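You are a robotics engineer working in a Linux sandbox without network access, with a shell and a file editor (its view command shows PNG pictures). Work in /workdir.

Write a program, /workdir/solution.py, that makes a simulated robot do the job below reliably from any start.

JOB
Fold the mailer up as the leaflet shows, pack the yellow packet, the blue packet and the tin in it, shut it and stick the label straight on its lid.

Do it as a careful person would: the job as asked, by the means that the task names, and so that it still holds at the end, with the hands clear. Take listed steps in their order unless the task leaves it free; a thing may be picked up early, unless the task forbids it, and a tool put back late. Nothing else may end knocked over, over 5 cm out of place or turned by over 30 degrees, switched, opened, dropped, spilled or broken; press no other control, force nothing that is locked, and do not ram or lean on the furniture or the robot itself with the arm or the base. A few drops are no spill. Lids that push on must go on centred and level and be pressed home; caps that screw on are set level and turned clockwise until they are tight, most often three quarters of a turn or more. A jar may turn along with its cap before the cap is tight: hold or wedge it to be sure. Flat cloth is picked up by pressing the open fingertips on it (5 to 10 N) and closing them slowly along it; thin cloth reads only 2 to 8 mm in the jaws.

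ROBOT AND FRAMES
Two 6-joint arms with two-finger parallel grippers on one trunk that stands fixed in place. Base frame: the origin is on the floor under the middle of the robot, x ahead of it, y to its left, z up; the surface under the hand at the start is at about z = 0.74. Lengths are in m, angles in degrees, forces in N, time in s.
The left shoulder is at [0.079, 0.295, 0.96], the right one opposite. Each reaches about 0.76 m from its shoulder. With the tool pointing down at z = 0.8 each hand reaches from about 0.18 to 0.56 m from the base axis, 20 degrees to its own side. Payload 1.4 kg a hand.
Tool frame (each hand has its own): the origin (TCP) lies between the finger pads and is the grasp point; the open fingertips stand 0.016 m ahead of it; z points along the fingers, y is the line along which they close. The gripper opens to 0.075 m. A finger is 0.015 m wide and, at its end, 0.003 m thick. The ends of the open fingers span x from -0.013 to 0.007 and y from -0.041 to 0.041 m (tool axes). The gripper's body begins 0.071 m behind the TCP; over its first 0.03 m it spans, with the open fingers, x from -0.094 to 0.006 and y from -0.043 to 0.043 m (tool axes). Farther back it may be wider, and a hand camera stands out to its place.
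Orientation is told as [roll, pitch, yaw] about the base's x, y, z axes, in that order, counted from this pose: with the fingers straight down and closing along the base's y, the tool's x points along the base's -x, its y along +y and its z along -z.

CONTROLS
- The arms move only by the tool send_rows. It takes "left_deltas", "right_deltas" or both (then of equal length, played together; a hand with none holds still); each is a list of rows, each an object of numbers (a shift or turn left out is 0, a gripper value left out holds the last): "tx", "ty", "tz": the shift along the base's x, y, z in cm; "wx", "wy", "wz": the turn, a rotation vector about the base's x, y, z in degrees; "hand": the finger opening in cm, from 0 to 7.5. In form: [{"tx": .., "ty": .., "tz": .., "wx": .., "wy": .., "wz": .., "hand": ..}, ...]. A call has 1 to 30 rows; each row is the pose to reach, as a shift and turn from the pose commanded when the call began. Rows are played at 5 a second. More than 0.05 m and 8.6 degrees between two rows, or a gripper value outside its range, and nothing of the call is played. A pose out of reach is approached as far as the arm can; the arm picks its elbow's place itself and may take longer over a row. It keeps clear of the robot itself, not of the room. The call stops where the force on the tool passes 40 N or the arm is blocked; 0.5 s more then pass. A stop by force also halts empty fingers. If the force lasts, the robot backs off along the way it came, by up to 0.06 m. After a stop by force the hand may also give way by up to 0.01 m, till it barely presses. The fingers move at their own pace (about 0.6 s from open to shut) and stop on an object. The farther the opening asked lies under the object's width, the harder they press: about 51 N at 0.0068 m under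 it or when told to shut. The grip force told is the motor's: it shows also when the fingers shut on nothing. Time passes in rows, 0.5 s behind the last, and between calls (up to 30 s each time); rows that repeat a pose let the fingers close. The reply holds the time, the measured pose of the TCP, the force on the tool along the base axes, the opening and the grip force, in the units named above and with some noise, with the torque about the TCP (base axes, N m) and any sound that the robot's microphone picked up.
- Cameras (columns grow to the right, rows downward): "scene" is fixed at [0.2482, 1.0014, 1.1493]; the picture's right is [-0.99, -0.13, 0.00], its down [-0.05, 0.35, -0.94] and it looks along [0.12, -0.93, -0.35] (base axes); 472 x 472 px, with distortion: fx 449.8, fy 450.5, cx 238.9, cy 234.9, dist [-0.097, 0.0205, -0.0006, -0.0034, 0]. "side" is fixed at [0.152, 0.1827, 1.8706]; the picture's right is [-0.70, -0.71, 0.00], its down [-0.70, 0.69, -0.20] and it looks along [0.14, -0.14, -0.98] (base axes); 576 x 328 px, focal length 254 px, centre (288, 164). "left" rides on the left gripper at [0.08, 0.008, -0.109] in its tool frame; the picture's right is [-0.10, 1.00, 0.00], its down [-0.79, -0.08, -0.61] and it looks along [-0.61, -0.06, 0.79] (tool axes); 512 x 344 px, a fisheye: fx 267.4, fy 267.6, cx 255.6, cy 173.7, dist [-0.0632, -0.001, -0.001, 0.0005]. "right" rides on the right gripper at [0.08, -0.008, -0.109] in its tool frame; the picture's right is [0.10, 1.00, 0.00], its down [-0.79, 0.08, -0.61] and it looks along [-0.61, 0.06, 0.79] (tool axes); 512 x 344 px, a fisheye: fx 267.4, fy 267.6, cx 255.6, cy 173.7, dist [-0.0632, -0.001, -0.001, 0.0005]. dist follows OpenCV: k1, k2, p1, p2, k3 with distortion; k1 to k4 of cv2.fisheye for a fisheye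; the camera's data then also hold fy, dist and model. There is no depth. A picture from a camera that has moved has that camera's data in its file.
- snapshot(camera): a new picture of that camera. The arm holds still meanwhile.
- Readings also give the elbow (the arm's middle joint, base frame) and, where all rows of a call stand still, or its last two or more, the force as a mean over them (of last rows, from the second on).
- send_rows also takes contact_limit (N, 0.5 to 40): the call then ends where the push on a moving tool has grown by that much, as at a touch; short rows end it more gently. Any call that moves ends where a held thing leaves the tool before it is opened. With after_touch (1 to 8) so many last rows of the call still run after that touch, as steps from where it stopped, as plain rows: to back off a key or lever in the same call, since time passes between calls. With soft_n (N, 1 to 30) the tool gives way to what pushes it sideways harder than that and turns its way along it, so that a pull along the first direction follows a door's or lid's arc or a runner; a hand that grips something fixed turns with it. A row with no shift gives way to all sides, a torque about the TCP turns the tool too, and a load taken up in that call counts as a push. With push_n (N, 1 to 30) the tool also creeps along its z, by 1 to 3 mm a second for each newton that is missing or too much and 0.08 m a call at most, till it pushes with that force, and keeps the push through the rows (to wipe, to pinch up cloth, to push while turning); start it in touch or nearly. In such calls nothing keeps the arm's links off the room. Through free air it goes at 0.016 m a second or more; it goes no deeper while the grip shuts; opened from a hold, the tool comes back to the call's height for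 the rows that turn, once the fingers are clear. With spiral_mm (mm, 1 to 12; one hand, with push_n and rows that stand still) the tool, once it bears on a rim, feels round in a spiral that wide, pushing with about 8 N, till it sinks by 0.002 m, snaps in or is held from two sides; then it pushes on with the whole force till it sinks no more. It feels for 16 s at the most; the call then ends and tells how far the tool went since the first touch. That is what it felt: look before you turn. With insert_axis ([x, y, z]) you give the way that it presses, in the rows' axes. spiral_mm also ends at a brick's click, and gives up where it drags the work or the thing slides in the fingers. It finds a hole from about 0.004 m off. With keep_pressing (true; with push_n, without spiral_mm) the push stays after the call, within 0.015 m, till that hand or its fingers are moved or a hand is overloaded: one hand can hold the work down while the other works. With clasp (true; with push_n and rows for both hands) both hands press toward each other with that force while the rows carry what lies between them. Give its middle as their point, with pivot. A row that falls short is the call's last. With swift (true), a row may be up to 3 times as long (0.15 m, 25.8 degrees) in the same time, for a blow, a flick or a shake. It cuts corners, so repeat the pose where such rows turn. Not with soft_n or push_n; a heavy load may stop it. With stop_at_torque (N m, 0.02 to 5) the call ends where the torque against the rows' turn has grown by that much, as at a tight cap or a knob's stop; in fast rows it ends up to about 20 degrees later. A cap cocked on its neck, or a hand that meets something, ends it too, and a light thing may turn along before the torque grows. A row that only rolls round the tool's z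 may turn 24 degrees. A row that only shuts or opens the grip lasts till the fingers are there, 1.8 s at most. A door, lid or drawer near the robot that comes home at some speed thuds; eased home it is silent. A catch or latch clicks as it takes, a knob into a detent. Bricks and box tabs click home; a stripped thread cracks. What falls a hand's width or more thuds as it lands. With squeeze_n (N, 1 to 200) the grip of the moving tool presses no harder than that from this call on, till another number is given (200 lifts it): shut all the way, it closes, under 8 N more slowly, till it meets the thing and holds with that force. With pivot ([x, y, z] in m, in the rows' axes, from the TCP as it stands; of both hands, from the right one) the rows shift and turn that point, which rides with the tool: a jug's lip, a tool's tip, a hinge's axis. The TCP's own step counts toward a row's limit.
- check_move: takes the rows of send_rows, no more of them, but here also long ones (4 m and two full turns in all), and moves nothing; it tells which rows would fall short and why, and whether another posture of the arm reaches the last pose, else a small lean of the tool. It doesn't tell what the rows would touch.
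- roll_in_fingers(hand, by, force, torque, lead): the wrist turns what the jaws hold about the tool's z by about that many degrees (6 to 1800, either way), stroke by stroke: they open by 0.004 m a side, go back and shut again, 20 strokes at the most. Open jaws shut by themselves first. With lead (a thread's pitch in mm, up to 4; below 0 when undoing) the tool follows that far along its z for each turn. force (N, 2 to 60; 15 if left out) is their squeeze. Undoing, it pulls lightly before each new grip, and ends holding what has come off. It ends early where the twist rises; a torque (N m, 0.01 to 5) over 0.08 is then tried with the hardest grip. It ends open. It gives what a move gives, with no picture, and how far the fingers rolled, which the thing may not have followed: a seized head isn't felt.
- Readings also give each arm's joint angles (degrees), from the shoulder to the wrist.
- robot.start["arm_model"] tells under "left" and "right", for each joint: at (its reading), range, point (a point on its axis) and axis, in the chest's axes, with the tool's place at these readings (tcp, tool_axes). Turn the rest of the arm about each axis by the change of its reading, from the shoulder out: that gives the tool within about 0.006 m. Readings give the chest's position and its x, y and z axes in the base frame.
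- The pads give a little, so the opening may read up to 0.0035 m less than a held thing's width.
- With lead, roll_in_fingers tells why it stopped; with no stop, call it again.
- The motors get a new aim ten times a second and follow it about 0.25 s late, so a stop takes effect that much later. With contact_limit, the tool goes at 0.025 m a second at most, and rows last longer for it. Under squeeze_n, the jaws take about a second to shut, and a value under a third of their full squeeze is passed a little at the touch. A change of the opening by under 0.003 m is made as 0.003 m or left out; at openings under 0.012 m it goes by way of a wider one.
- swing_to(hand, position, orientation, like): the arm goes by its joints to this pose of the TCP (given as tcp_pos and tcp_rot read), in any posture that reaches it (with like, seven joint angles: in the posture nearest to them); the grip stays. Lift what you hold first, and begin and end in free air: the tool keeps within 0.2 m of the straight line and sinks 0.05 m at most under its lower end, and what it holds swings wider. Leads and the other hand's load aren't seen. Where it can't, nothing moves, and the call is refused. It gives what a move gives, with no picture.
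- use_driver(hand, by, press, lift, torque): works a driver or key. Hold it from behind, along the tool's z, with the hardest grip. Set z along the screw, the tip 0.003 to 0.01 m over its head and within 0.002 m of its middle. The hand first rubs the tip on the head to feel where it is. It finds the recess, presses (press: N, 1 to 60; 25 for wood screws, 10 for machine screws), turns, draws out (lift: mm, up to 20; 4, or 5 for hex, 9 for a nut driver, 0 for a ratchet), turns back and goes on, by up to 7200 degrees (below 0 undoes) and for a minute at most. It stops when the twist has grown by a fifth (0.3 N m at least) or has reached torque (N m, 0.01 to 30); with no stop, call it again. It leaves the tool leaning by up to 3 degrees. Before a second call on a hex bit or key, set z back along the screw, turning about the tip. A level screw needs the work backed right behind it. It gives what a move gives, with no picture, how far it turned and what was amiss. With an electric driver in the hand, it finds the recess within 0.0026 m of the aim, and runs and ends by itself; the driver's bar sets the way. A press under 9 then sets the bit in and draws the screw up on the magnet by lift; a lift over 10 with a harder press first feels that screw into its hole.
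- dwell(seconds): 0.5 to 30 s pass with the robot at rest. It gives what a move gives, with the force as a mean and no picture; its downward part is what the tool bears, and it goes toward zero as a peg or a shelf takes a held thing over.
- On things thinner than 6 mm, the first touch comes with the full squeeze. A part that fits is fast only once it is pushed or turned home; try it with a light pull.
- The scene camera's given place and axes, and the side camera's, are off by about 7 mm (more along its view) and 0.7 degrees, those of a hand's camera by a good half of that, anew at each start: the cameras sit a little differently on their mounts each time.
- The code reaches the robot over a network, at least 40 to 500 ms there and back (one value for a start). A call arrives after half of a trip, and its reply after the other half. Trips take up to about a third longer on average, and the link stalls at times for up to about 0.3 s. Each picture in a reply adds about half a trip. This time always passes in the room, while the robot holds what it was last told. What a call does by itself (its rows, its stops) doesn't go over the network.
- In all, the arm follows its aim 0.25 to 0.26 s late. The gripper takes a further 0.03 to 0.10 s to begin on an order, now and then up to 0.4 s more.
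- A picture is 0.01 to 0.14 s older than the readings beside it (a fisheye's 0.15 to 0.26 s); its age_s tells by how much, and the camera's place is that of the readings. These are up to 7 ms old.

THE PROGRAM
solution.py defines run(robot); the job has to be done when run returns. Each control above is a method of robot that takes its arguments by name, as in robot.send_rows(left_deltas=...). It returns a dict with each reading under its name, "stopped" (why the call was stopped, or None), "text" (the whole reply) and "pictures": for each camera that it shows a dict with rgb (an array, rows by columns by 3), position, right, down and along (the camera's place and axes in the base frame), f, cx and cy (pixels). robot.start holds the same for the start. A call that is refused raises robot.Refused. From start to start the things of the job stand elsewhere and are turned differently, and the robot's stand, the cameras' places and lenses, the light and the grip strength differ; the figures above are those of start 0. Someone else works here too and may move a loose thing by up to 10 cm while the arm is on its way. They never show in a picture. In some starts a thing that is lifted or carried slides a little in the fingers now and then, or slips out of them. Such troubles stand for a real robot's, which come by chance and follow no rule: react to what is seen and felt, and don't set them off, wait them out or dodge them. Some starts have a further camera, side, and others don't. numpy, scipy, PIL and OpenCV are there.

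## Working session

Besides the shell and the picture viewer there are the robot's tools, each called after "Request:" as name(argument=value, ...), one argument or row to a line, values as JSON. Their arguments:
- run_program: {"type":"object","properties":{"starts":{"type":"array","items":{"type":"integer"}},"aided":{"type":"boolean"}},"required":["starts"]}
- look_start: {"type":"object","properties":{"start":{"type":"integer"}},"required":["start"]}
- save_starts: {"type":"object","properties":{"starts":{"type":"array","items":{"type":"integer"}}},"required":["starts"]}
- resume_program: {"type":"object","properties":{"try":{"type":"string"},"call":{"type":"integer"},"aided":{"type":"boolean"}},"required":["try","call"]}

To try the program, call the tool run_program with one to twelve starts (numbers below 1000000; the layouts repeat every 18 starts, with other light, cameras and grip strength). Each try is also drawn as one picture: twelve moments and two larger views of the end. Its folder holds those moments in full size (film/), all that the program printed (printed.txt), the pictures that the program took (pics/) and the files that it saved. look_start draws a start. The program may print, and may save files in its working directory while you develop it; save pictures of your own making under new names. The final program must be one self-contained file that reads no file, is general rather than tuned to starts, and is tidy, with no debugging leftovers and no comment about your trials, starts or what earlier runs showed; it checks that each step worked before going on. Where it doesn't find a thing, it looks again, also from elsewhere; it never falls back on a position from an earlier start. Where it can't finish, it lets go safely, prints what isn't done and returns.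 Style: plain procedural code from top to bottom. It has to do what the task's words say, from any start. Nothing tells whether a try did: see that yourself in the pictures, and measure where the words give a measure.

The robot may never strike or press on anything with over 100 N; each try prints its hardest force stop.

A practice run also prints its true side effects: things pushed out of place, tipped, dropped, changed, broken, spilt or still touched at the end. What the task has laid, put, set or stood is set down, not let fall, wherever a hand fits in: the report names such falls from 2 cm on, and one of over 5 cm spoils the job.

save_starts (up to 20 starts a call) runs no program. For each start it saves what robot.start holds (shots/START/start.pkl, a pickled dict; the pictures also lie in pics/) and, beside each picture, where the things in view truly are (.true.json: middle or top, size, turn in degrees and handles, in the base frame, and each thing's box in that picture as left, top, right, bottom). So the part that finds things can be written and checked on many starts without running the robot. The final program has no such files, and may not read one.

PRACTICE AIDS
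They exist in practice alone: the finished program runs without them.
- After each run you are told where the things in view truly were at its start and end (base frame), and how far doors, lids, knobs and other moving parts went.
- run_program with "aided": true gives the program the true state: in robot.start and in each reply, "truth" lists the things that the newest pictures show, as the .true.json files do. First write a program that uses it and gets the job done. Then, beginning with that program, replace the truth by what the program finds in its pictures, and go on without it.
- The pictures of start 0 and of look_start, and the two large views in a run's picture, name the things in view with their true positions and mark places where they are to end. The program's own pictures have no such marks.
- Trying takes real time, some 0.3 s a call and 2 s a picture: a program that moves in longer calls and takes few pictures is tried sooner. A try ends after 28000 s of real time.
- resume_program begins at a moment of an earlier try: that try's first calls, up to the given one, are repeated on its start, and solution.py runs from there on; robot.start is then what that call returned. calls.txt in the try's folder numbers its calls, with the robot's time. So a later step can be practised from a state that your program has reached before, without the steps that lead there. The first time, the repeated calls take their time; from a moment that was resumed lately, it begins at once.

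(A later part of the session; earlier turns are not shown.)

```bash
cd /workdir; cat src/e_lid.py src/f_label.py src/dbg.py; cat tmp/exp_full.py; cat exp.py; cat tools/build.py tools/lg
```

```text
# ---------------------------------------------------------------- packing and shutting

def lean_lid():
    """Bend the lid back, out of the wrist's way, while the left hand holds its side wall."""
    use_tip("right")

    def place(angle, push=0):
        along, across = np.array([0, sind(angle), cosd(angle)]), np.array([0, cosd(angle), -sind(angle)])
        R = lean(135, np.interp(angle, (-12, 66), (70, 50)), 8)
        return at((45, 54, 74.5) + 75 * along - 4 * across, R), pushing(*(push * across))

    start = place(-25)[0]
    travel("right", shifted(start, pushing(0.05, -0.03, 0.01)), 0, rest=0)
    go("right", [start] + [place(a, 1.8) for a in (0, 20, 40, 64)], step=0.015)
    sh("right", "leant")  #DBG
    go("right", [place(40), place(10), shifted(start, pushing(0.1, -0.03, 0.01))], step=0.025, rest=0)
    go("right", at((210, -30, 200), lean(170, 45)))
    sh("right", "lean")  #DBG


def pack_good(name, layer):
    def held(x, z):
        return good_grasp(S["box"] @ pose(p=np.array([x, 0, z]) / 1000), tilt)

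    floor = 3 + layer * GOOD[2]
    for _ in range(3):
        tilt = pick_good(name)
        glide("left", held(-270, 35))
        if holds_good():
            go("left", [held(-175, 35), held(-175, 92), held(0, 92)], rest=1)
        if holds_good():
            set_down(held(0, floor))
            go("left", [held(0, 92), held(-130, 92), held(-270, 70)], rest=0)
            sh("left", "packed")  #DBG
            del S["goods"][name]
            return
    raise Failed(f"the {name} slipped out again and again")


def hold_wing():
    """The left hand takes the upright lid by its faces, reaching over the flat wing."""
    def grasp(y, back=0):
        R = lean(0, 54, 180)
        return at(np.array([-66, y, np.interp(y, (54, 80), (126, 120))]) - R[:, 2] * back, R)

    use_tip("left")
    travel("left", grasp(78, 90), OPEN, rest=0)
    go("left", grasp(78), step=0.02)
    sh("left", "round")  #DBG
    go("left", [(grasp(y), np.zeros(3), w) for y, w in ((74, 60), (68, 45), (62, 30), (58, 18), (55, 10), (54, 0))], squeeze_n=200)
    sh("left", "gripped")  #DBG
    grasp = grasp(54)
    go("left", (grasp, -4 * UP))
    sh("left", "lid")  #DBG


def fold_tuck():
    use_tip("right")
    hold = S["aim"]["left"]

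    def place(angle, push=0):
        heading, tilt = (np.interp(angle, (-12, 70, 140), row) for row in ((182, 186, 174), (62, 52, 46)))
        along, across = np.array([0, -sind(angle), cosd(angle)]), np.array([0, cosd(angle), sind(angle)])
        hinge = (30, 54 - push * cosd(min(angle, 100)), 179)
        return at(hinge + 57 * along + 5 * across, lean(heading, tilt, -10)), pushing(*(-push * across))

    start = place(-20)[0]
    travel("right", shifted(start, pushing(0.075, -0.04, 0)), 0, rest=0)
    go("right", [shifted(start, pushing(0.065, 0, 0)), start], step=0.02, rest=0)
    push = 6.0
    for angle in (15, 35, 55, 75, 95, 117, 140):
        for _ in range(3):
            T, F = place(angle, push)
            move({"right": [(T, F)], "left": [(hold, pushing(0, 0.7 * push * cosd(angle), -3))]}, step=0.012)
            lag = (apply(T, TIP / 1000) - apply(true_pose("right"), TIP / 1000)) @ unit(F) * 1000
            sh("right", "tuck %d %.1f" % (angle, push))  #DBG
            push = np.clip(push + 0.2 * lag, 2, 7.5)
            if lag < 7:
                break
    move({"right": [place(a) for a in (115, 90, 60)] + [shifted(place(60)[0], pushing(0.13, 0, 0))], "left": [(hold, -4 * UP)]}, step=0.015, rest=0)
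    sh("right", "tucked")  #DBG


def fold_wing(hand, give=0):
    """Turn a wing in, and on against the lid, which gives way by so many degrees meanwhile."""
    sg = SIDE[hand]
    use_tip(hand)

    def place(angle, push=0):
        heading, tilt, roll, z = (np.interp(angle, (-18, 80, 162), row) for row in ((3, 2, -42), (54, 62, 75), (5, 41, 80), (136, 126, 136)))
        along, across = np.array([sg * cosd(angle), -sind(angle), 0]), np.array([sg * sind(angle), cosd(angle), 0])
        y = 54 + give * np.interp(angle, (-18, 20, 90, 162), (0.5, -0.3, 0, 1))
        return at((79.3 * sg, y, z) + 46 * along + 5 * across, lean(90 + sg * (90 + heading), tilt, roll * sg)), pushing(*(-push * across))

    start = place(-22)[0]
    go(hand, [shifted(start, pushing(0.055 * sg, -0.04, 0.005)), shifted(start, pushing(0.045 * sg, 0, 0.005)), start], 0, step=0.025, rest=0)
    go(hand, [place(a, 1.8) for a in (0, 25, 50, 80, 110, 140, 164)], step=0.012, rest=8)
    sh(hand, "wing")  #DBG
    go(hand, [place(a) for a in (140, 110, 78)], step=0.012, rest=0)
    go(hand, shifted(place(78)[0], pushing(0.06 * sg, 0, 0)), rest=0)
    sh(hand, "winged")  #DBG


def nod_lid():
    """The left hand bends the lid forward so that it stays upright."""
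    hold = inv(S["box"]) @ S["aim"]["left"]
    nod = folded({"back": 90, "lid": 24})["lid"] @ inv(folded({"back": 90})["lid"])
    go("left", [(S["box"] @ between(np.eye(4), nod, 0.5) @ hold, -4 * UP), (S["box"] @ nod @ hold, -4 * UP), (S["box"] @ hold, -4 * UP)], twist=4)


def shut_lid():
    """Pinch the tuck flap toward the lid, lead its edge in behind the front wall, and push the lid home."""
    hand = "left"
    use_tip(hand)

    def on_lid(angle, distance):
        return np.array([-10, 54 - distance * sind(angle) + 1.5 * cosd(angle), 74.5 + distance * cosd(angle) + 1.5 * sind(angle)])

    def place(angle, tilt, opening, load=1.0, lift=0):
        R = turn((1, 0, 0), tilt) @ lean(0, np.interp(angle, (0, 40), (34, 22)))
        along, across = np.array([0, -sind(angle), cosd(angle)]), np.array([0, cosd(angle), sind(angle)])
        return at(on_lid(angle, 75) + UP * lift, R, (0, opening / 2, 16)), pushing(*(-load * (1.5 * across + 2 * along))), opening

    above = place(-15, 6, 68, 0, 72)[0]
    go(hand, [shifted(above, pushing(-0.12, 0, 0)), above], 68, rest=0)
    go(hand, place(-15, 3, 68, 0, 45), step=0.02, rest=0)
    go(hand, place(-12, 0, 66, 0.3), step=0.01)
    sh(hand, "over")  #DBG
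    for angle, tilt, opening in ((5, 0, 52), (22, 0, 45), (40, 19, 44), (52, 30, 44), (65, 38, 44), (66, 24, 44), (68, 8, 44)):
        go(hand, place(angle, tilt, opening), step=0.01, twist=4)
        sh(hand, "shut %d" % angle)  #DBG
    go(hand, [place(68 + i, 8, 44 + 3 * i) for i in range(1, 7)])
    sh(hand, "shut 74")  #DBG
    for angle in (82, 91):
        T = place(angle, 6, 62)[0]
        go(hand, (T, -3.5 * UP), step=0.005)
        sh(hand, "shut %d" % angle)  #DBG
    go(hand, (T, -8 * UP), rest=5)
    sh(hand, "pressed")  #DBG
    go(hand, [T, shifted(T, UP * 0.06)], step=0.006)
    sh(hand, "shut")  #DBG


def pack():
    lean_lid()
    let_go("left", 40, 70)
    go("left", at((-190, -20, 110), lean(0, 20)))
    expect({"lid": -24})
    checkpoint("lean")  #DBG
    for layer in range(len(HUES)):
        name = min(S["goods"], key=lambda name: gap(S["goods"][name], S["box"])[0])
        pack_good(name, layer)
        locate("lid")


def fold_flaps():
    hold_wing()
    nod_lid()
    expect({"lid": 0})
    fold_tuck()
    expect({"tuck": 74})
    fold_wing("right")
    expect({"right wing": 90})
    grasp = at((30, -55, 51), lean(180, 50))
    travel("right", shifted(backed(grasp, 20), pushing(0, -0.008, 0.05)), 30, rest=0)
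    go("right", grasp, step=0.02)
    go("right", grasp, 0)
    go("right", (grasp, -4 * UP))
    sh("right", "front")  #DBG
    let_go("left", 40, 105)
    locate("lid")
    fold_wing("left", 14)
    go("right", grasp, 30)
    go("right", [shifted(backed(grasp, 30), UP * 0.04), shifted(grasp, pushing(0.13, 0, 0.05))])
    expect({"left wing": 90, "lid": 0})


def shut():
    shut_lid()
    S["angles"]["tuck"] = 88
    go("left", shifted(S["aim"]["left"], pushing(-0.06, 0, 0.04)))
    expect({"lid": 91})


# ---------------------------------------------------------------- the label

FREE = 72  # mm of the label that stick out of the jaws


def label_pose(frame, way, y, z, pitch, opening=0, finger=-1, down=0):
    """A waypoint for the finger on the label's sticky side (-1) or on its face (1); way is the tool's roll and skew."""
    R = turn((1, 0, 0), -pitch) @ turn(UP, way[1]) @ axes((0, 1, 0), (way[0], 0, 0))
    return frame @ tool((0, y, z), R, (0, finger * np.sign(R[1, 1]) * opening / 2, 16)), -down * UP, opening


def lid_frame(box):
    return box @ pose(p=(0.012, 0, 0.075))


def label_ease(box, way):
    """How well within reach the label can be taken and laid this way."""
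    taking = [label_pose(S["feeder"], way, y, z, 76, opening)[0] for y, z, opening in ((-50, 45, 70), (-50, -9, 70), (-28, 10, 0), (30, 110, 0))]
    laying = [label_pose(lid_frame(box), way, *values)[0] for values in ((10, 77, 60), (-22, 9, 60), (-22, 9, 90, 30), (8, 0, 95, 75, 1), (8, 40, 90, 75, 1))]
    stand = min((from_block(centres, (0, 0, 0.865), (0.145, 0.45, 0.03)) - radii).min() for centres, radii in (balls("right", T) for T in taking))
    return min(20, stand * 1000 - 12, *(spare("right", T) for T in taking + laying)) - 0.2 * abs(way[1])


LABEL_WAYS = [(roll, skew) for roll in (1, -1) for skew in range(-20, 21, 5)]


def push_mailer(goal):
    """Push the shut mailer to the right with the open left fingers."""
    R, start = lean(0, 45), S["box"]
    use_tip("left")
    glide("left", at((-165, 0, 150), lean(0, 40)), 70)
    go("left", at((-120, 0, 25), R), rest=0)
    go("left", [between(start, goal, s) @ tool((-90, 0, 25), R) for s in np.linspace(0, 1, 6)], step=0.012)
    S["box"] = goal
    go("left", [at((-120, 0, 40), R), at((-165, 0, 150), lean(0, 40))])


def take_label(way):
    def near(y, z, opening):
        return label_pose(S["feeder"], way, y, z, 76, opening)

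    use_tip("right")
    glide("right", near(-50, 45, 70)[0], 70)
    look("right")  #DBG
    go("right", [near(-50, 5, 70), near(-50, -9, 70)], step=0.008)
    go("right", near(-42, -5, 64), step=0.002, rest=0)
    go("right", near(-36, 5, 50), step=0.003, rest=0)
    go("right", [near(-29, 10, 34), near(-28, 10, 20)], step=0.002, rest=0)
    lab("up")  #DBG
    go("right", [near(-28, 10, opening) for opening in (15, 10, 5, 0)], rest=4)
    lab("pinch")  #DBG
    go("right", near(-20, 40, 0), step=0.005, rest=0)
    go("right", [near(10, 70, 0), near(30, 110, 0)], step=0.008)
    lab("off")  #DBG


def lay_label(way):
    """Set the label's free end on the lid, roll it down, and peel the fingers off it."""
    def place(*values):
        return label_pose(lid_frame(S["box"]), way, *values)

    def swung(angle, radius, lift=0):
        return place(46.5 - radius * cosd(angle), radius * sind(angle) + lift, 60)

    glide("right", swung(60, FREE, 25)[0])
    lab("above")  #DBG
    go("right", swung(60, FREE, -1), step=0.004)
    go("right", [swung(angle, FREE - less) for angle, less in ((50, 1), (40, 1.5), (30, 2), (20, 2.5), (8, 3))], step=0.005)
    lab("laid")  #DBG
    go("right", [place(-22, 9, 60 + opening, opening) for opening in range(6, 31, 6)], step=0.005)
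    go("right", [place(8, 0, 95, 30, 1), place(8, 0, 95, 30, 1, 4)], step=0.004)
    go("right", [place(8, 0, 95, opening, 1, 4) for opening in range(33, 76, 3)])
    go("right", [place(8, 0, 95, 75, 1), place(8, 40, 90, 75, 1)], step=0.006)
    lab("lifted")  #DBG


def press_label(way):
    for y in (-36, -18, 0, 18, 38):
        above, on, pressed = (label_pose(lid_frame(S["box"]), way, y, z, 90, 0, 1, down) for z, down in ((8, 0), (0, 0), (0, 5)))
        go("right", above, rest=0)
        go("right", [on, pressed, pressed, on, above], step=0.004, rest=0)
    go("right", label_pose(lid_frame(S["box"]), way, 0, 50, 70)[0])
    lab("pressed")  #DBG


def label_mailer():
    search_label()
    glide("right", parked("right"))
    x, y = S["box"][0, 3], max(S["feeder"][1, 3] + 0.21, -0.06)
    goals = [on_table(x, y, yaw) for yaw in (-82, -72, -62)]
    push_mailer(max(goals, key=lambda box: max(label_ease(box, way) for way in LABEL_WAYS)))
    locate()
    glide("left", parked("left"), OPEN)
    checkpoint("pushed")  #DBG
    way = max(LABEL_WAYS, key=lambda way: label_ease(S["box"], way))
    print("#DBG way", way, label_ease(S["box"], way), flat(S["box"]))
    take_label(way)
    lay_label(way)
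    press_label(way)
    glide("right", parked("right"), OPEN)


import pickle
np.set_printoptions(precision=4, suppress=True, linewidth=200)
MUTE=[]
def angles(t=None):
    t=t or S['reply'].get('truth') or []
    m=[x for x in t if x['name']=='mailer']
    return ' '.join(f"{''.join(w[0] for w in x['name'].split()[1:]) if x['name']!='mailer lid' else 'lid'}={x['now']:.0f}" for x in t if abs(x.get('now',0))>2.5 and not any(k in x['name'] for k in MUTE))+(" |%.0f %.0f %.0f %.0f t%.0f"%(*np.array(m[0]['centre'])*1000,m[0]['yaw'],m[0]['tilt']) if m else '')
def sh(h,tag=''):
    pt=S['tip'][h]*1000
    f=lambda T:apply(inv(S['box'])@T,np.array(pt)/1000)*1000
    j=lambda v,n=0:','.join('%.*f'%(n,x) for x in v)
    print(tag,h[0],'t%.0f'%S['reply']['clock'],j(f(true_pose(h))),'e',j(f(true_pose(h))-f(S['aim'][h])),'F',j(force(h)@S['box'][:3,:3]),'w%.1f'%width(h),angles())
def dump():
    print('STATE',repr({k:{h:np.round(S[k][h],6).tolist() for h in HANDS} for k in ('offset','mount','slack','sent','aim')}|{'box':np.round(S['box'],6).tolist()}))
import base64, zlib
class Counter:
    def __init__(s,r,n=0): s.r=r; s.n=n; s.start=r.start; s.Refused=r.Refused
    def __getattr__(s,k):
        f=getattr(s.r,k)
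        def g(**kw):
            s.n+=1; o=f(**kw)
            for l in o.get('text','').splitlines():
                if l and not l.startswith(('left_','right_','clock','chest','truth','right joints','left joints','stops so far','taken','picture','scene','left:','right:')): print('!!',l[:170])
            if 'truth' in o: S['truth']=o['truth']; S['truths']=S.get('truths',[])[-3:]+[o['truth']]
            return o
        return g
def checkpoint(name):
    st={k:v for k,v in S.items() if k not in ('robot',)}; st['calls']=S['robot'].n
    st['reply']={k:v for k,v in S['reply'].items() if k!='pictures'}
    pickle.dump(st,open(f'ck_{name}.pkl','wb')); print('CK',name,S['robot'].n)
def restore(robot):
    S.clear(); S.update(pickle.loads(zlib.decompress(base64.b64decode(CKPT)))); S['robot']=Counter(robot,S['calls'])
    S.setdefault('clicks',0); S.setdefault('grip',{h:float(np.clip(round(width(h)),0,75)) for h in HANDS}); S.setdefault('push',{h:np.zeros(3) for h in HANDS}); S.setdefault('tip',{h:np.array([0,0,.016]) for h in HANDS})

def FB(*f): return S['box'][:3,:3]@np.array(f,float)
def tip(h): return apply(inv(S['box'])@true_pose(h),S['tip'][h])*1000
def tbox():
    m=[x for x in S['truth'] if x['name']=='mailer']
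    return on_table(*m[0]['centre'][:2],m[0]['yaw']) if m else None
def sync():
    if 'tcorr' not in S: S['tcorr']=S['box']@inv(tbox())
    if tbox() is not None: S['box']=S['tcorr']@tbox()
def ang(n): return [x['now'] for x in S['truth'] if x['name']=='mailer '+n]
def fest(h):
    """force at the tip from the joints' deflection, box frame"""
    q=ik(h,read_pose(h))[0]; qc=ik(h,S['sent'][h])[0]; J=jacobian(h,q,apply(read_pose(h),S['tip'][h]))[:,:3]
    w=1/(LAG*STIFFNESS); return np.linalg.lstsq(J*w[:,None],(qc-q)*STIFFNESS*w,rcond=None)[0]@S['box'][:3,:3]
def both(paths,grips=None,**o): return move({h:joint_path(h,S['aim'][h],T) for h,T in paths.items()},grips,**o)
def A(): return angles().split('|')[0]
def cen(n):
    r=[x['centre'] for x in S['truth'] if x['name']=='mailer '+n]
    return np.array(r[0]) if r else np.full(3,np.nan)
def guard(mm=25):
    m=[x for x in S['truth'] if x['name']=='mailer']; b=S['box']; sync()
    if m and (m[0]['tilt']>6 or gap(b,S['box'])[0]>mm/1000): raise Failed('box moved')
def tnames(): return {x['name']:x for x in S.get('truth') or []}
def dbg_place(name,place):
    c=[x for x in S.get('truth') or [] if x['name']==name.split()[-1]]
    if not c: print('see',name,np.round(flat(place),3)); return
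    t=min(c,key=lambda x:np.hypot(*(place[:2,3]-x['centre'][:2]))); T=S.get('tcorr',np.eye(4))@on_table(*t['centre'][:2],t['yaw']); d=flat(inv(T)@place)
    print('see',name,np.round(flat(place),3),'err %.0f,%.0f,%.1f'%(d[0]*1000,d[1]*1000,wrap(2*d[2])/2))
TN={'front':'front wall','back':'back wall','tuck':'tuck flap','lid':'lid'}|{f'{h} {a}':f'{h} {b}' for h in HANDS for a,b in (('front ear','front ear'),('back ear','back ear'),('wing','lid wing'),('outer','outer wall'),('top','wall top'),('inner','inner wall'))}
def seen(views,unsure,state,doubt,share):
    import time
    tr={}
    for t in S.get('truths',[])[-len(views):]: tr.update({x['name']:x for x in t})
    S['nloc']=S.get('nloc',0)+1; m=tr.get('mailer') or tr.get('mailer inside'); e=''
    if m:
        d=flat(inv(S.get('tcorr',np.eye(4))@on_table(*m['centre'][:2],m['yaw']))@on_table(*state[:3])); e='err %.1f,%.1f,%.1f t%s'%(d[0]*1000,d[1]*1000,d[2],m.get('tilt'))
    mv=flat(inv(S['box'])@on_table(*state[:3]))
    print('LOC',S['nloc'],'t%.0f'%S['reply']['clock'],'share %.2f doubt %.1f moved %.0f,%.0f,%.0f'%(share,doubt[:2].max()*1000,mv[0]*1000,mv[1]*1000,mv[2]),e,' '.join('%s %.0f(%.0f)/%.0f'%(n,state[3+HINGES.index(n)],doubt[3+HINGES.index(n)],tr.get('mailer '+TN[n],{}).get('now',np.nan)) for n in unsure))
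    pickle.dump(dict(views=[{k:v for k,v in w.items() if k not in('light','tint','pink','evidence')} for w in views],white=S['white'],box=S['box'],angles=dict(S['angles']),unsure=unsure,truth=tr,tcorr=S.get('tcorr'),state=state),open('loc%02d.pkl'%S['nloc'],'wb'))
    if m and 'tcorr' in S and S.get('subst'):
        state=state.copy(); bad=[]
        if np.hypot(*d[:2])>.006 or abs(d[2])>3 or share<.55 or doubt[:2].max()>.003: state[:3]=flat(S['tcorr']@on_table(*m['centre'][:2],m['yaw'])); bad.append('pose'); share=1; doubt=doubt*0
        for i,n in enumerate(HINGES):
            t=tr.get('mailer '+TN[n],{}).get('now')
            if t is not None and n in unsure and abs(t-state[3+i])>10: state[3+i]=t; bad.append(n)
        off=['%s %.0f/%.0f'%(n,S['angles'].get(n,0),tr['mailer '+TN[n]]['now']) for n in HINGES if n not in unsure and 'mailer '+TN[n] in tr and abs(tr['mailer '+TN[n]]['now']-S['angles'].get(n,0))>8]
        if bad or off: print('   SUBST',bad,'OFF',off)
        if m.get('tilt',0)>20: raise Failed('tipped')
    return state,doubt,share
def lab(tag):
    look('right'); t=[x for x in S['truth'] if x['name']=='label']; B=tbox()
    print('label',tag,'t%.0f w%.2f'%(S['reply']['clock'],width('right')),' '.join(f"{x['centre']} {np.round(apply(inv(B),x['centre'])*1000) if B is not None else ''} yaw {x['yaw']}/{flat(B)[2] if B is not None else 0:.0f} tilt {x['tilt']} {x['foot_top_z']}" for x in t))

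def dbg_rows(rows):
    for h,r in rows.items():
        m,T=min(((spare(h,x[0]),x[0]) for x in r),key=lambda a:a[0])
        if m<0: print('LIMIT',h,'%.0f'%m,np.round(np.degrees(ik(h,T)[0])))
def s2(h,t):
    a=[ang(h+' '+n)[0] if ang(h+' '+n) else np.nan for n in('outer wall','wall top','inner wall')]; c=np.cumsum(a); m=tnames().get('mailer')
    e=tip_place(h)-apply(inv(S['box'])@S['aim'][h],S['tip'][h])*1000
    print(t,'t%.0f w%.1f'%(S['reply']['clock'],width(h)),*a,'X%.1f z%.1f'%(90.8+cosd(c)@[73.08,6.6,73.9],1.5+sind(c)@[73.08,6.6,73.9]),'F%.0f,%.0f,%.0f'%tuple(force(h)@S['box'][:3,:3]),'e%.0f,%.0f,%.0f'%tuple(e),'|%.0f %.0f %.0f t%.0f'%(*np.array(m['centre'][:2])*1000,m['yaw'],m['tilt']) if m else '')
import builtins
def print(*a,**k):
    if __import__('os').environ.get('DRY'): return builtins.print(*a,**k)
    with open('log.txt','a') as f: builtins.print(*a,file=f,**k)
def guarded(f):
    import traceback
    try: f()
    except Exception as e: print(traceback.format_exc()[-700:]); builtins.print('FAILED',repr(e)[:150],'t',S['reply']['clock'])
def stages():
    fold_front(); checkpoint('front')
    fold_back(); checkpoint('back')
    face_robot(); checkpoint('held')
    fold_sides(); checkpoint('sides')
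    pack(); checkpoint('packed')
    fold_flaps(); checkpoint('flaps')
    shut(); checkpoint('shut')
    label_mailer()
def run(robot):
    start_up(Counter(robot)); S['truth']=robot.start.get('truth'); t0=tbox()
    def job():
        calibrate(); S['tcorr']=S['box']@inv(t0); print('tcorr',flat(inv(t0)@S['box']),'t',S['reply']['clock']); checkpoint('cal')
        set_out(); print('work',S['work'],S['edge'])
        clear_goods(); checkpoint('clear')
        turn_blank(); S['tcorr']=S['box']@inv(tbox()); S['subst']=1; checkpoint('turned')
        stages()
    guarded(job)
def run(robot):
    restore(robot)
    def job():
        lift_flap('right', -24); stand_back_wall('left'); roll_wall('right'); checkpoint('rrolled'); seat_tabs('right')
        let_go('left', 45, 70); stand_by('left')
        let_go("right", 30, 85); stand_by("right"); find_mailer("lid"); checkpoint("rside")
        hold_front("right")
        carry("right", [on_table(0.42, 0.116, -88)])
        fold_side("left")
    guarded(job)
#!/usr/bin/env python3
"""build.py [ckpt.pkl] : src/[a-z]_*.py + dbg + exp.py -> solution.py"""
import sys,glob,base64,zlib,pickle
s=''.join(open(f).read() for f in sorted(glob.glob('/workdir/src/?_*.py')))+open('/workdir/src/dbg.py').read()
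if len(sys.argv)>1:
    b=open(sys.argv[1],'rb').read(); s+=f'\nCKPT={base64.b64encode(zlib.compress(b))!r}\n'; print('resume at call',pickle.loads(b)['calls'])
s+='\n'+open('/workdir/exp.py').read()
open('/workdir/solution.py','w').write(s); compile(s,'solution.py','exec')
#!/bin/bash
# lg run start from to [pattern]
grep -vE '^!! (truth|row|right hand out|left hand out)|#DBG limit' runs/$1_start$2/log.txt | sed -n "/$3/,/${4:-ZZZ}/p" | grep -E "${5:-.}" | sed 's/; the commanded pose is now the measured one//; s/#DBG //' | cut -c1-${W:-165} | head -${N:-45}
```

```bash
cd /workdir; cat src/b_blank.py; cat tools/scan.py; sed -n 1,200p tools/design.py
```

```text
# ---------------------------------------------------------------- the flat blank

CARD = 0.0027
HALF_OUTLINE = [
    (10, -126), (87.3, -126), (87.3, -124), (113, -123), (137.5, -108), (137.5, -55.5), (164, -55.5), (164, -52),
    (170.5, -51), (241.5, -48), (241.5, -37), (244, -36), (244, -19), (241.5, -18), (241.5, 18), (244, 19), (244, 36),
    (241.5, 37), (241.5, 48), (170.5, 51), (164, 52), (164, 55.5), (137.5, 55.5), (137.5, 108), (113, 123), (87.3, 124),
    (82, 128), (95, 133), (110, 141), (125, 153), (138, 166), (143.5, 175), (143.5, 202), (80, 224), (79.3, 231),
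    (75, 232), (75, 278), (72, 287), (65, 294.5), (55, 297.5)]
OUTLINE = np.array(HALF_OUTLINE + [(-x, y) for x, y in HALF_OUTLINE[::-1]]) / 1000


def plane(middle, reach, cell, height=0.0):
    """A square grid of points at a height over the table."""
    steps = np.arange(-reach, reach, cell)
    return np.stack(np.meshgrid(middle[0] + steps, middle[1] + steps, [TABLE + height], indexing="ij"), -1)[:, :, 0]


def match(evidence, grid, patches, yaws):
    """The place where a pattern of weighted polygons suits the evidence on the grid best, and how well (1 at most)."""
    cell = grid[1, 0, 0] - grid[0, 0, 0]
    half, best = int(np.linalg.norm(patches[0][0], axis=1).max() / cell) + 1, (None, -np.inf)
    for yaw in yaws:
        pattern = np.zeros((2 * half + 1,) * 2, np.float32)
        for outline, weight in patches:
            corners = outline @ turn(UP, yaw)[:2, :2].T / cell + half
            cv2.fillPoly(pattern, [np.round(corners[:, ::-1] * 16).astype(np.int32)], weight, shift=4)
        scores = cv2.matchTemplate(evidence.astype(np.float32), pattern, cv2.TM_CCORR) / abs(pattern).sum()
        i, j = np.unravel_index(scores.argmax(), scores.shape)
        if scores[i, j] > best[1]:
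            best = on_table(*grid[i + half, j + half, :2], yaw), scores[i, j]
    return best


def along_edges(polygon, spacing):
    """Points along an anticlockwise polygon, with the direction of the edge at each."""
    points, directions = [], []
    for a, b in zip(polygon, np.roll(polygon, -1, 0)):
        count = int(np.linalg.norm(b - a) / spacing)
        points += [a + (b - a) * (i + 0.5) / count for i in range(count)]
        directions += [unit(b - a)] * count
    return np.array(points), np.array(directions)


def search_blank(views):
    """The flat blank's rough pose, and how well the pictures agree with it."""
    grid, evidence = plane((0.45, 0.03), 0.62, 0.005), 0
    for view in views:
        pixels = project(view, grid)
        lit = sample(view["light"], pixels) > 0.5 * np.percentile(view["light"], 70)
        evidence = evidence + np.clip((sample(view["pink"], pixels) - 0.17) * 12, -1, 1) * lit
    surround = (OUTLINE - (0, 0.05)) * 1.14 + (0, 0.05)
    return match(np.clip(evidence, -1, 1), grid, [(surround, -0.7), (OUTLINE, 1)], range(0, 360, 4))


def pink_edges(view, pixels, normals, reach):
    """How far along each normal the picture turns from pink to plain, and whether it does."""
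    steps = np.arange(-reach - 3, reach + 3.1, 0.5)
    probe = pixels[:, None] + normals[:, None] * steps[:, None]
    pink, light = sample(view["pink"], probe, np.nan), sample(view["light"], probe)
    drop = np.nan_to_num(pink[:, 4:-8] - pink[:, 8:-4])
    drop *= (light[:, 12:] > 0.7 * light[:, :-12]) & (pink[:, :-12] > 0.2) & (pink[:, 12:] < 0.17) & (light[:, :-12] > 35)
    rows, j = np.arange(len(drop)), np.clip(drop.argmax(1), 1, drop.shape[1] - 2)
    before, peak, after = drop[rows, j - 1], drop[rows, j], drop[rows, j + 1]
    fine = np.clip(0.5 * (before - after) / np.minimum(before - 2 * peak + after, -1e-6), -1, 1)
    return steps[6:-6][j] + 0.5 * fine, peak > 0.08


def image_normals(view, points, tangents, outward, T=None):
    pixels = project(view, points, T)
    t = project(view, points + tangents * 1e-3, T) - pixels
    normals = t[:, ::-1] * [1, -1] / (np.linalg.norm(t, axis=1, keepdims=True) + 1e-9)
    flip = ((project(view, points + outward * 1e-3, T) - pixels) * normals).sum(1) < 0
    normals[flip] *= -1
    return pixels, normals


def fit_blank(view, blank):
    """The camera's pose in the blank's frame from the outline, with its weight matrix; None if it does not fit."""
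    points, tangents = along_edges(OUTLINE, 0.004)
    keep = (abs(points[:, 0]) > 0.011) | (points[:, 1] > 0)
    points = np.c_[points, np.full(len(points), CARD / 2)][keep]
    tangents = np.c_[tangents, np.zeros(len(tangents))][keep]
    T = inv(blank) @ view["pose"]
    for reach in (24, 16, 10, 6, 4, 3):
        pixels, normals = image_normals(view, points, tangents, np.cross(tangents, UP), T)
        offsets, good = pink_edges(view, pixels, normals, reach)
        if good.sum() < 100:
            return None
        target = (pixels + normals * offsets[:, None])[good]

        def misfit(x):
            errors = ((project(view, points[good], T @ nudge(x)) - target) * normals[good]).sum(1)
            return np.r_[errors, x[3:] * 50]

        fit = least_squares(misfit, np.zeros(6), loss="soft_l1", f_scale=reach / 6, x_scale=0.01, max_nfev=8)
        T = T @ nudge(fit.x)
    if np.median(abs(fit.fun)) > 0.55:
        return None
    spread = np.linalg.inv(fit.jac.T @ fit.jac) * 1.0 ** 2 + np.diag([0.002] * 3 + [0.0006] * 3) ** 2
    return T, np.linalg.cholesky(np.linalg.inv(spread)).T


# ---------------------------------------------------------------- calibration of the arms on the blank

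def solve_calibration(shots, blanks):
    """Joint offsets, camera mounts and the blank's poses that explain all shots; returns the last shot's misfit."""
    prior = np.tile(np.r_[np.radians([1.5, 1.5, 1.5, 3, 2, 3]), np.radians([0.4] * 3), [0.004] * 3], 2)

    def misfit(x):
        errors = [x[:24] / prior]
        for hand, q, T, weight, index in shots:
            arm = x[12 * HANDS.index(hand):][:12]
            D = inv(on_table(*x[24 + 3 * index:][:3]) @ T) @ camera_pose(hand, q, arm[:6], arm[6:])
            errors.append(weight @ np.r_[cv2.Rodrigues(D[:3, :3])[0].ravel(), D[:3, 3]])
        return np.concatenate(errors)

    start = np.concatenate([np.r_[S["offset"][h], S["mount"][h]] for h in HANDS] + [flat(b) for b in blanks])
    scale = np.r_[prior, [0.01, 0.01, 1] * len(blanks)]
    fit = least_squares(misfit, start, x_scale=scale, max_nfev=8)
    return fit.x, np.linalg.norm(fit.fun[-6:])


def keep_calibration(x, blanks):
    for i, hand in enumerate(HANDS):
        S["aim"][hand] = fk(hand, ik(hand, S["aim"][hand])[0] - S["offset"][hand] + x[12 * i:12 * i + 6])
        S["offset"][hand], S["mount"][hand] = x[12 * i:12 * i + 6], x[12 * i + 6:12 * i + 12]
    blanks[:] = [on_table(*b) for b in x[24:].reshape(-1, 3)]
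    S["box"] = blanks[-1]


def parked(hand):
    return pose(axes((0.25, 0, -1), (-1, 0, 0)), (0.3, -0.42 * SIDE[hand], 0.98))


def calibration_poses(hand, count):
    """Varied, reachable poses in free air from which the hand's camera sees the blank."""
    rng = np.random.default_rng(1)
    middle = apply(S["box"], (0, 0.05, 0))
    out = unit((middle - shoulder(hand)) * [1, 1, 0])
    found = []
    for _ in range(1500):
        z = turn(UP, rng.uniform(-100, 100)) @ out * np.tan(np.radians(rng.uniform(0, 50))) - UP
        R = axes(z, turn(UP, rng.uniform(-105, 105)) @ -out)
        sight = R @ unit((-0.4, 0, 0.9))
        if sight[2] > -0.6:
            continue
        camera = middle + sight * rng.uniform(0.22, 0.3) / sight[2] + np.r_[rng.uniform(-0.04, 0.04, 2), 0]
        T = pose(R, camera - R @ (0.08, 0, -0.109))
        q, margin = ik(hand, T)
        lowest = apply(T, [(0, 0.04, 0.016), (0, -0.04, 0.016), (-0.094, 0, -0.06), (0.1, 0, -0.11)])
        if margin > 12 and lowest[:, 2].min() > TABLE + 0.11 and 0.22 < lowest[:, 0].min() and lowest[:, 0].max() < 0.57:
            if (lowest[:, 1] * SIDE[hand]).max() < 0.2:
                found.append((q, T))
    if len(found) < count:
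        raise Failed("no place to look at the blank from")
    joints = np.array([q for q, _ in found]) * [2, 1.5, 1, 1, 1, 0.7]
    chosen = [int(np.linalg.norm(joints - joints.mean(0), axis=1).argmin())]
    while len(chosen) < count:
        chosen.append(int(np.linalg.norm(joints[:, None] - joints[chosen], axis=2).min(1).argmax()))
    order = chosen[:1]
    while len(order) < count:
        order.append(min(set(chosen) - set(order), key=lambda i: abs(joints[i] - joints[order[-1]]).max()))
    return [found[i][1] for i in order]


def glide_path(hand, T):
    """Through free air, by the joints, never lower than the lower end."""
    floor = min(S["aim"][hand][2, 3], T[2, 3])
    return [shifted(P, UP * max(0, floor - P[2, 3])) for P in joint_path(hand, S["aim"][hand], T)]


def glide(hand, T, grip=None):
    go(hand, glide_path(hand, T), grip, rest=4)


def calibrate():
    """Find the blank, and learn from pictures of it how far each arm's readings are off."""
    move({h: joint_path(h, S["aim"][h], parked(h)) for h in HANDS}, {h: OPEN for h in HANDS})
    S["box"], share = search_blank([look("scene"), look("left"), look("right")])
    if share < 0.3:
        S["box"] = on_table(0.42, 0, -90)
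    shots, blanks = [], []
    for hand in HANDS:
        for T in calibration_poses(hand, 8):
            glide(hand, T)
            view = look(hand)
            guess = S["box"]
            fit = fit_blank(view, guess) if any(s[0] == hand for s in shots) else None
            if fit is None:
                guess = search_blank([view])[0]
                fit = fit_blank(view, guess)
            if fit is None:
                print("#DBG no fit")
                continue
            blanks += [] if blanks else [guess]
            x, misfit = solve_calibration(shots + [(hand, view["joints"], *fit, len(blanks) - 1)], blanks)
            if misfit > 7:  # the blank has been moved
                blanks.append(on_table(*flat(view["pose"] @ inv(fit[0]))))
                x, misfit = solve_calibration(shots + [(hand, view["joints"], *fit, len(blanks) - 1)], blanks)
            shots.append((hand, view["joints"], *fit, len(blanks) - 1))
            keep_calibration(x, blanks)
        glide(hand, parked(hand))
        if sum(s[0] == hand for s in shots) < 5:
            raise Failed("the blank was not seen well enough")
"""scan.py [layouts]: ideal-robot trace of stages() ; prints tight clearances per segment"""
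import sys,io,contextlib,os
sys.path.insert(0,'/workdir/tools'); sys.path.insert(0,'/workdir/tmp')
import design as D, numpy as np
from layouts import things,EDGE
from d10 import L,FD
def trace(s,patch=None):
    os.chdir('/workdir/tmp'); os.environ['DRY']='1'; g={}; exec(open('/workdir/solution.py').read(),g); S=g['S']; log=[]; H=g['HANDS']
    on_table=g['on_table']; T=things(s); m=[t for t in T if t['name']=='mailer'][0]
    class Fake:
        start={'pictures':{}}; Refused=Exception
        def reply(s):
            r=dict(stopped=None,text='heard: click',clock=0)
            for h in H:
                P=S['aim'][h] if 'aim' in S else g['parked'](h)
                r[h+'_tcp_pos']=P[:3,3]; r[h+'_tcp_rot']=g['Rotation'].from_matrix(P[:3,:3]@np.diag([-1.,1,-1])).as_euler('xyz',degrees=True)
                r[h+'_grip_width']=.045 if S.get('good') else .0025; r[h+'_ft_force']=[0,0,0]
            return r
        def send_rows(s,**k): return s.reply()
        def dwell(s,**k): return s.reply()
    f=Fake(); f.start|=f.reply(); g['start_up'](f)
    S['box']=on_table(*m['centre'][:2],m['yaw']); S['feeder']=g['shifted'](on_table(*L[s]),g['UP']*.075)
    S['goods']={n:on_table(*t['centre'][:2],t['yaw']) for n,t in zip(g['HUES'],(t for t in T if t['name'] in('packet','tin')))}
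    g['choose_work_area'](); S['box']=on_table(*S['work'],5)@g['inv'](g['MIDDLE'])
    S['goods']=dict(zip(g['HUES'],(on_table(.33,.54,75),on_table(.42,.54,75),on_table(.5,.5,45))))
    for h in H: S['aim'][h]=S['sent'][h]=g['clasp_pose'](h,S['box'],(0,297.5,270) if h=='left' else (0,-126,90),1 if h=='left' else 1,0,100)
    for k in 's2 dbg_rows look sync guard checkpoint dbg_place search_goods search_label'.split(): g[k]=lambda *a,**k:None
    g['locate']=lambda *a,**k:True; g['holds_good']=lambda:True
    g['find_good']=lambda v,n:S['goods'][n]
    g['holds_card']=lambda h:True
    g['sh']=lambda h,t='':log.append(sys._getframe(1).f_code.co_name+':'+t); g['lab']=lambda t:log.append('label:'+t)
    move=g['move']
    def move2(paths,grips=None,**o):
        S['grip'].update(grips or {}); cur={h:(S['aim'][h],S['grip'][h]) for h in H}
        for i in range(max(map(len,paths.values()))):
            nxt=dict(cur)
            for h,p in paths.items():
                e=p[min(i,len(p)-1)]; e=e if isinstance(e,tuple) else (e,0); nxt[h]=(e[0],e[2] if len(e)>2 else cur[h][1])
            n=int(max(max(g['gap'](cur[h][0],nxt[h][0])[0]/.03,g['gap'](cur[h][0],nxt[h][0])[1]/12) for h in cur))+1
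            for u in np.arange(1,n+1)/n: log.append((S['box'].copy(),dict(S['angles']),{h:(g['between'](cur[h][0],nxt[h][0],u),cur[h][1]+(nxt[h][1]-cur[h][1])*u) for h in cur}))
            cur=nxt
        return move(paths,None,**o)
    g['move']=move2
    if patch: patch(g)
    with contextlib.redirect_stdout(io.StringIO()): g['stages']()
    seg=[];cur=[]
    for e in log:
        if isinstance(e,str): seg.append((e,cur)); cur=[]
        else: cur.append(e)
    return [x for x in seg+[('end',cur)] if x[1]],S
LIM={'own':30,'joint':7,'plate':28,'hands':45,'extra':8,'table':5}
def scan(s,patch=None):
    seg,S=trace(s,patch); P=D.apply(S['feeder'],FD); out=[]
    for tag,st in seg:
        W=D.worst([(b,a,h,{},P) for b,a,h in st])
        bad=[f'{k}={v:.0f}{n}@{i}/{len(st)}' for k,(v,n,i) in W.items() if v<LIM.get(k.split()[-1],-999) and not (k=='r extra' and tag.startswith('label'))]
        if bad: out.append(tag+' '+','.join(bad))
    print(s,np.round(S['work'],3).tolist(),' | '.join(out),flush=True)
if __name__=='__main__':
    for s in map(int,sys.argv[1:]): scan(s)
"""offline clearance model. from design import *"""
import glob,sys,numpy as np
exec(''.join(open(f).read() for f in sorted(glob.glob('/workdir/src/?_*.py'))))
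from scipy.spatial import ConvexHull
np.set_printoptions(precision=1,suppress=True,linewidth=200)
S.update(offset={h:np.zeros(6) for h in HANDS})
LEV=[(16,-7,2),(0,-26,5),(-15,-44,9),(-35,-68,17),(-55,-92,22),(-62,-92,22)]  # z, xmin, thickness (convex hull)
def _hull(V):
    V=np.array(V,float); H=ConvexHull(V); E=np.unique(np.round(H.equations,6),axis=0)
    pts=[]
    for tri in H.simplices:
        a,b,c=V[tri]; n=int(max(np.linalg.norm(b-a),np.linalg.norm(c-a),np.linalg.norm(c-b))/14)+1
        pts+=[a+(b-a)*i/n+(c-a)*j/n for i in range(n+1) for j in range(n+1-i)]
    pts=np.array(pts); _,i=np.unique(np.round(pts/9),axis=0,return_index=True)
    return V,E,np.r_[V,pts[i]]
def _box(x,y,z): return [(a,b,c) for a in x for b in y for c in z]
FING={s:[_hull([(x,s*y,z) for z,x0,t in pr for x in (x0,6) for y in (0,t)]) for pr in (LEV[0:3],LEV[2:4],LEV[3:6])] for s in (1,-1)}
BODY=[_hull(_box((-94,6),(-43,43),(-62,-90))),_hull([(-44+30*np.cos(a),30*np.sin(a),z) for a in np.arange(8)*np.pi/4 for z in (-88,-190)]),
      _hull(_box((-20,70),(-14,14),(-110,-126))),_hull(_box((66,100),(-24,24),(-100,-132)))]
def parts(w): return [(V,E,P,np.array([0,s*w/2,0])) for s in (1,-1) for V,E,P in FING[s]]+[(V,E,P,np.zeros(3)) for V,E,P in BODY]
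def sdf(T,w,P,skip=0):
    """mm distance of base points P (m) from gripper at T, opening w mm; skip=1 leaves out the last 31 mm of the fingers, 2 the last 51"""
    Q=(P-T[:3,3])@T[:3,:3]*1000; d=np.full(len(Q),999.)
    for i,(V,E,_,o) in enumerate(parts(w)):
        if i<6 and i%3<skip: continue
        d=np.minimum(d,((Q-o)@E[:,:3].T+E[:,3]).max(1))
    return d
_pc={}
def gpoints(T,w,verts=False):
    k=(round(w),verts)
    if k not in _pc: _pc[k]=np.vstack([(V if verts else P)+o for V,E,P,o in parts(w)])/1000
    return apply(T,_pc[k])
def links(h,T):
    p,w,_=chain(h,ik(h,T)[0]); return [(p[0],p[1],.042),(p[1],p[2],.038),(p[2],p[3],.038),(p[3]+.05*w,p[3]+.066*w,.038)]
def capd(L,P):
    d=np.full(len(P),999.)
    for a,b,r in L:
        t=np.clip((P-a)@(b-a)/((b-a)@(b-a)),0,1); d=np.minimum(d,(np.linalg.norm(P-a-t[:,None]*(b-a),axis=1)-r)*1000)
    return d
def _samples(poly):
    poly=np.array(poly,np.float32); P=[*poly]+[a+(b-a)*s for a,b in zip(poly,np.roll(poly,-1,0)) for s in np.arange(0,1,5/np.linalg.norm(b-a))]
    lo,hi=poly.min(0),poly.max(0)
    P+=[(x,y) for x in np.arange(lo[0]+6,hi[0],12) for y in np.arange(lo[1]+6,hi[1],12) if cv2.pointPolygonTest(poly,(float(x),float(y)),False)>0]
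    return np.c_[np.array(P)/1000,np.full(len(P),CARD/2)]
SAMP={n:_samples(p[3]) for n,p in PANELS.items()}
def check(box,angles,hands,touch={},extra=None):
    """hands: {h:(T,w mm)}; touch: {h:{panel: skip level}} -> dict of clearances (mm) and joint margins (deg)"""
    F=folded(angles); out={}
    PP={n:apply(box@F[n],SAMP[n]) for n in PANELS}; allp=np.vstack(list(PP.values())); idx=np.cumsum([0]+[len(v) for v in PP.values()])
    L={h:links(h,T) for h,(T,w) in hands.items()}
    for h,(T,w) in hands.items():
        d=np.minimum(sdf(T,w,allp),capd(L[h][1:],allp))-1.35; best=(999,'')
        for i,n in enumerate(PP):
            m=d[idx[i]:idx[i+1]].min(); k=touch.get(h,{}).get(n,0)
            if k==.5:
                sel=((PP[n]-T[:3,3])@T[:3,2])<0.003; m=sdf(T,w,PP[n][sel]).min()-1.35+7 if sel.any() else 99
            elif k: m=99 if k>2 else sdf(T,w,PP[n],k).min()-1.35+(4 if k==1 else 0)
            if m<best[0]: best=(m,n)
        out[h[0]+' card']=best
        V=gpoints(T,w,True); far=((V-T[:3,3])@T[:3,2])<-0.03
        out[h[0]+' table']=(min((V[far,2].min()-TABLE)*1000,min((min(a[2],b[2])-r-TABLE)*1000 for a,b,r in L[h][1:])),'')
        P=np.vstack([V]+[[b] for a,b,r in L[h][1:]]); r=np.r_[np.zeros(len(V)),.04,.04,.04]
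        e=np.c_[P[:,0]-.145,abs(P[:,1])-.45,abs(P[:,2]-.865)-.03]; out[h[0]+' plate']=((np.linalg.norm(np.maximum(e,0),axis=1)+np.minimum(e.max(1),0)-r).min()*1000,'')
        out[h[0]+' own']=(capd([(shoulder(h)-UP*.08,shoulder(h)+UP*.0,.05),L[h][0]],V).min(),'')
        q,m=ik(h,T); out[h[0]+' joint']=(m,'q%d'%(np.minimum(q-LIMITS[:,0],LIMITS[:,1]-q).argmin()+1) if q[2]+BEND-.3>np.radians(m)+1e-6 else 'far')
        if extra is not None: out[h[0]+' extra']=(min(sdf(T,w,extra).min(),capd(L[h][1:],extra).min()),'')
    if len(hands)==2:
        (a,(Ta,wa)),(b,(Tb,wb))=hands.items(); Pa,Pb=gpoints(Ta,wa),gpoints(Tb,wb)
        C=np.vstack([np.linspace(p,q,8) for p,q,r in L[b]])
        out['hands']=(min(sdf(Ta,wa,Pb).min(),capd(L[a],Pb).min(),capd(L[b],Pa).min(),capd(L[a],C).min()-40),'')
    return out
WANT={'own':40,'card':10,'table':12,'plate':42,'joint':14,'hands':55,'extra':20}
def worst(states):
    W={}
    for i,s in enumerate(states):
        for k,(v,n) in check(*s).items():
            if k not in W or v<W[k][0]: W[k]=(v,n,i)
    return W
def cost(states,want=WANT):
    c=0
    for s in states:
        for k,(v,n) in check(*s).items():
            w=want[k.split()[-1]]; c+=max(0,1-v/w)**2+0.01*np.exp(-np.clip(v/w,0,9))
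    return c
def report(states): print('  '.join(f'{k}={v:.0f}{"("+n+")" if n else ""}@{i}' for k,(v,n,i) in worst(states).items() if v<60))
def optimise(f,x0,sig,iters=30,pop=24,seed=0,extra=lambda x:0,want=WANT):
    rng=np.random.default_rng(seed); m=np.array(x0,float); C=np.diag(np.array(sig,float)**2); best=(cost(f(m),want)+extra(m),m)
    for _ in range(iters):
        X=rng.multivariate_normal(m,C,pop); c=np.array([cost(f(x),want)+extra(x) for x in X]); o=c.argsort()[:pop//4]
        if c[o[0]]<best[0]: best=(c[o[0]],X[o[0]])
        D=X[o]-m; C=.75*C+.25*D.T@D/len(D); m=X[o].mean(0)
    print('cost %.2f'%best[0],np.round(best[1]).astype(int).tolist()); report(f(best[1])); return best[1]
def draw(states,name='/workdir/tmp/a.png',eye=(1,0.0,0.75),size=330,k=520,cols=4):
    ims=[]; R=axes(-np.array(eye,float),cross(-np.array(eye,float),UP)*1.0)
    for box,angles,hands,*_ in states:
        F=folded(angles); c=box[:3,3]+[0,0,.08]; polys=[]
        for n,p in PANELS.items(): polys.append((apply(box@F[n],np.c_[np.array(p[3])/1000,np.zeros(len(p[3]))]),(190,160,250),0))
        for h,(T,w) in hands.items():
            for V,E,P,o in parts(w): polys.append((apply(T,(V+o)/1000),(200,120,60) if h=='left' else (60,170,60),1))
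            for a,b,r in links(h,T)[1:]: polys.append((np.vstack([p+r*np.array([np.cos(t)*R[:,0]+np.sin(t)*R[:,1] for t in np.arange(8)*np.pi/4]) for p in (a,b)]),(210,210,210),1))
        im=np.full((size,size,3),255,np.uint8)
        for P,col,hull in sorted(polys,key=lambda p:-(p[0].mean(0)@R[:,2])+(0 if p[0][:,2].max()>TABLE+.005 else -9)):
            px=(((P-c)@R)[:,:2]*k+size/2).astype(np.int32); px=cv2.convexHull(px) if hull else px
            cv2.fillPoly(im,[px],col); cv2.polylines(im,[px],True,(0,0,0))
        ims.append(im)
    ims+=[ims[0]*0]*(-len(ims)%cols); cv2.imwrite(name,np.vstack([np.hstack(ims[i:i+cols]) for i in range(0,len(ims),cols)]))
LAB={0:(0.346,-0.384,-119),2:(0.405,-0.336,-126),5:(0.266,-0.317,-97),9:(0.372,-0.199,-118),10:(0.268,-0.288,-102),11:(.467,-.322,-115),13:(0.399,-0.279,-112),15:(.566,-.298,-123),16:(0.425,-0.234,-127),17:(.532,-.321,-107)}
def feeder(s):
    T=on_table(*LAB[s]); return apply(T,np.array([(x,y,.077) for x in np.linspace(-.06,.06,7) for y in np.linspace(-.021,.097,7)]+[(x,-.045,.077) for x in (-.03,0,.03)]+[(-.06,y,z) for y in np.linspace(-.021,.097,7) for z in (.01,.04)]))
FEED=np.vstack([feeder(s) for s in (9,10,13,15,16)])
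def spatula(heading,psi,phi,sigma,sgn):
    fwd=np.array([cosd(heading),sind(heading),0]); R=axes(-UP,sgn*cross(fwd,-UP))
    return turn(UP,sgn*psi)@R@turn((1,0,0),-sgn*phi)@turn((0,1,0),-sigma)
def grasp(angles,panel,x,y,heading,roll): return folded(angles)[panel]@tool((x,y,1.35),lean(heading,90,roll),(0,0,0))

def astride(hand,tilt,back=0): return turn((1,0,0),back)@lean(90+90*SIDE[hand],tilt,90*SIDE[hand])
SHELL={'front':89,'back':89.5}|{h+' '+k:90 for h in HANDS for k in('front ear','back ear','outer','top','inner')}
```

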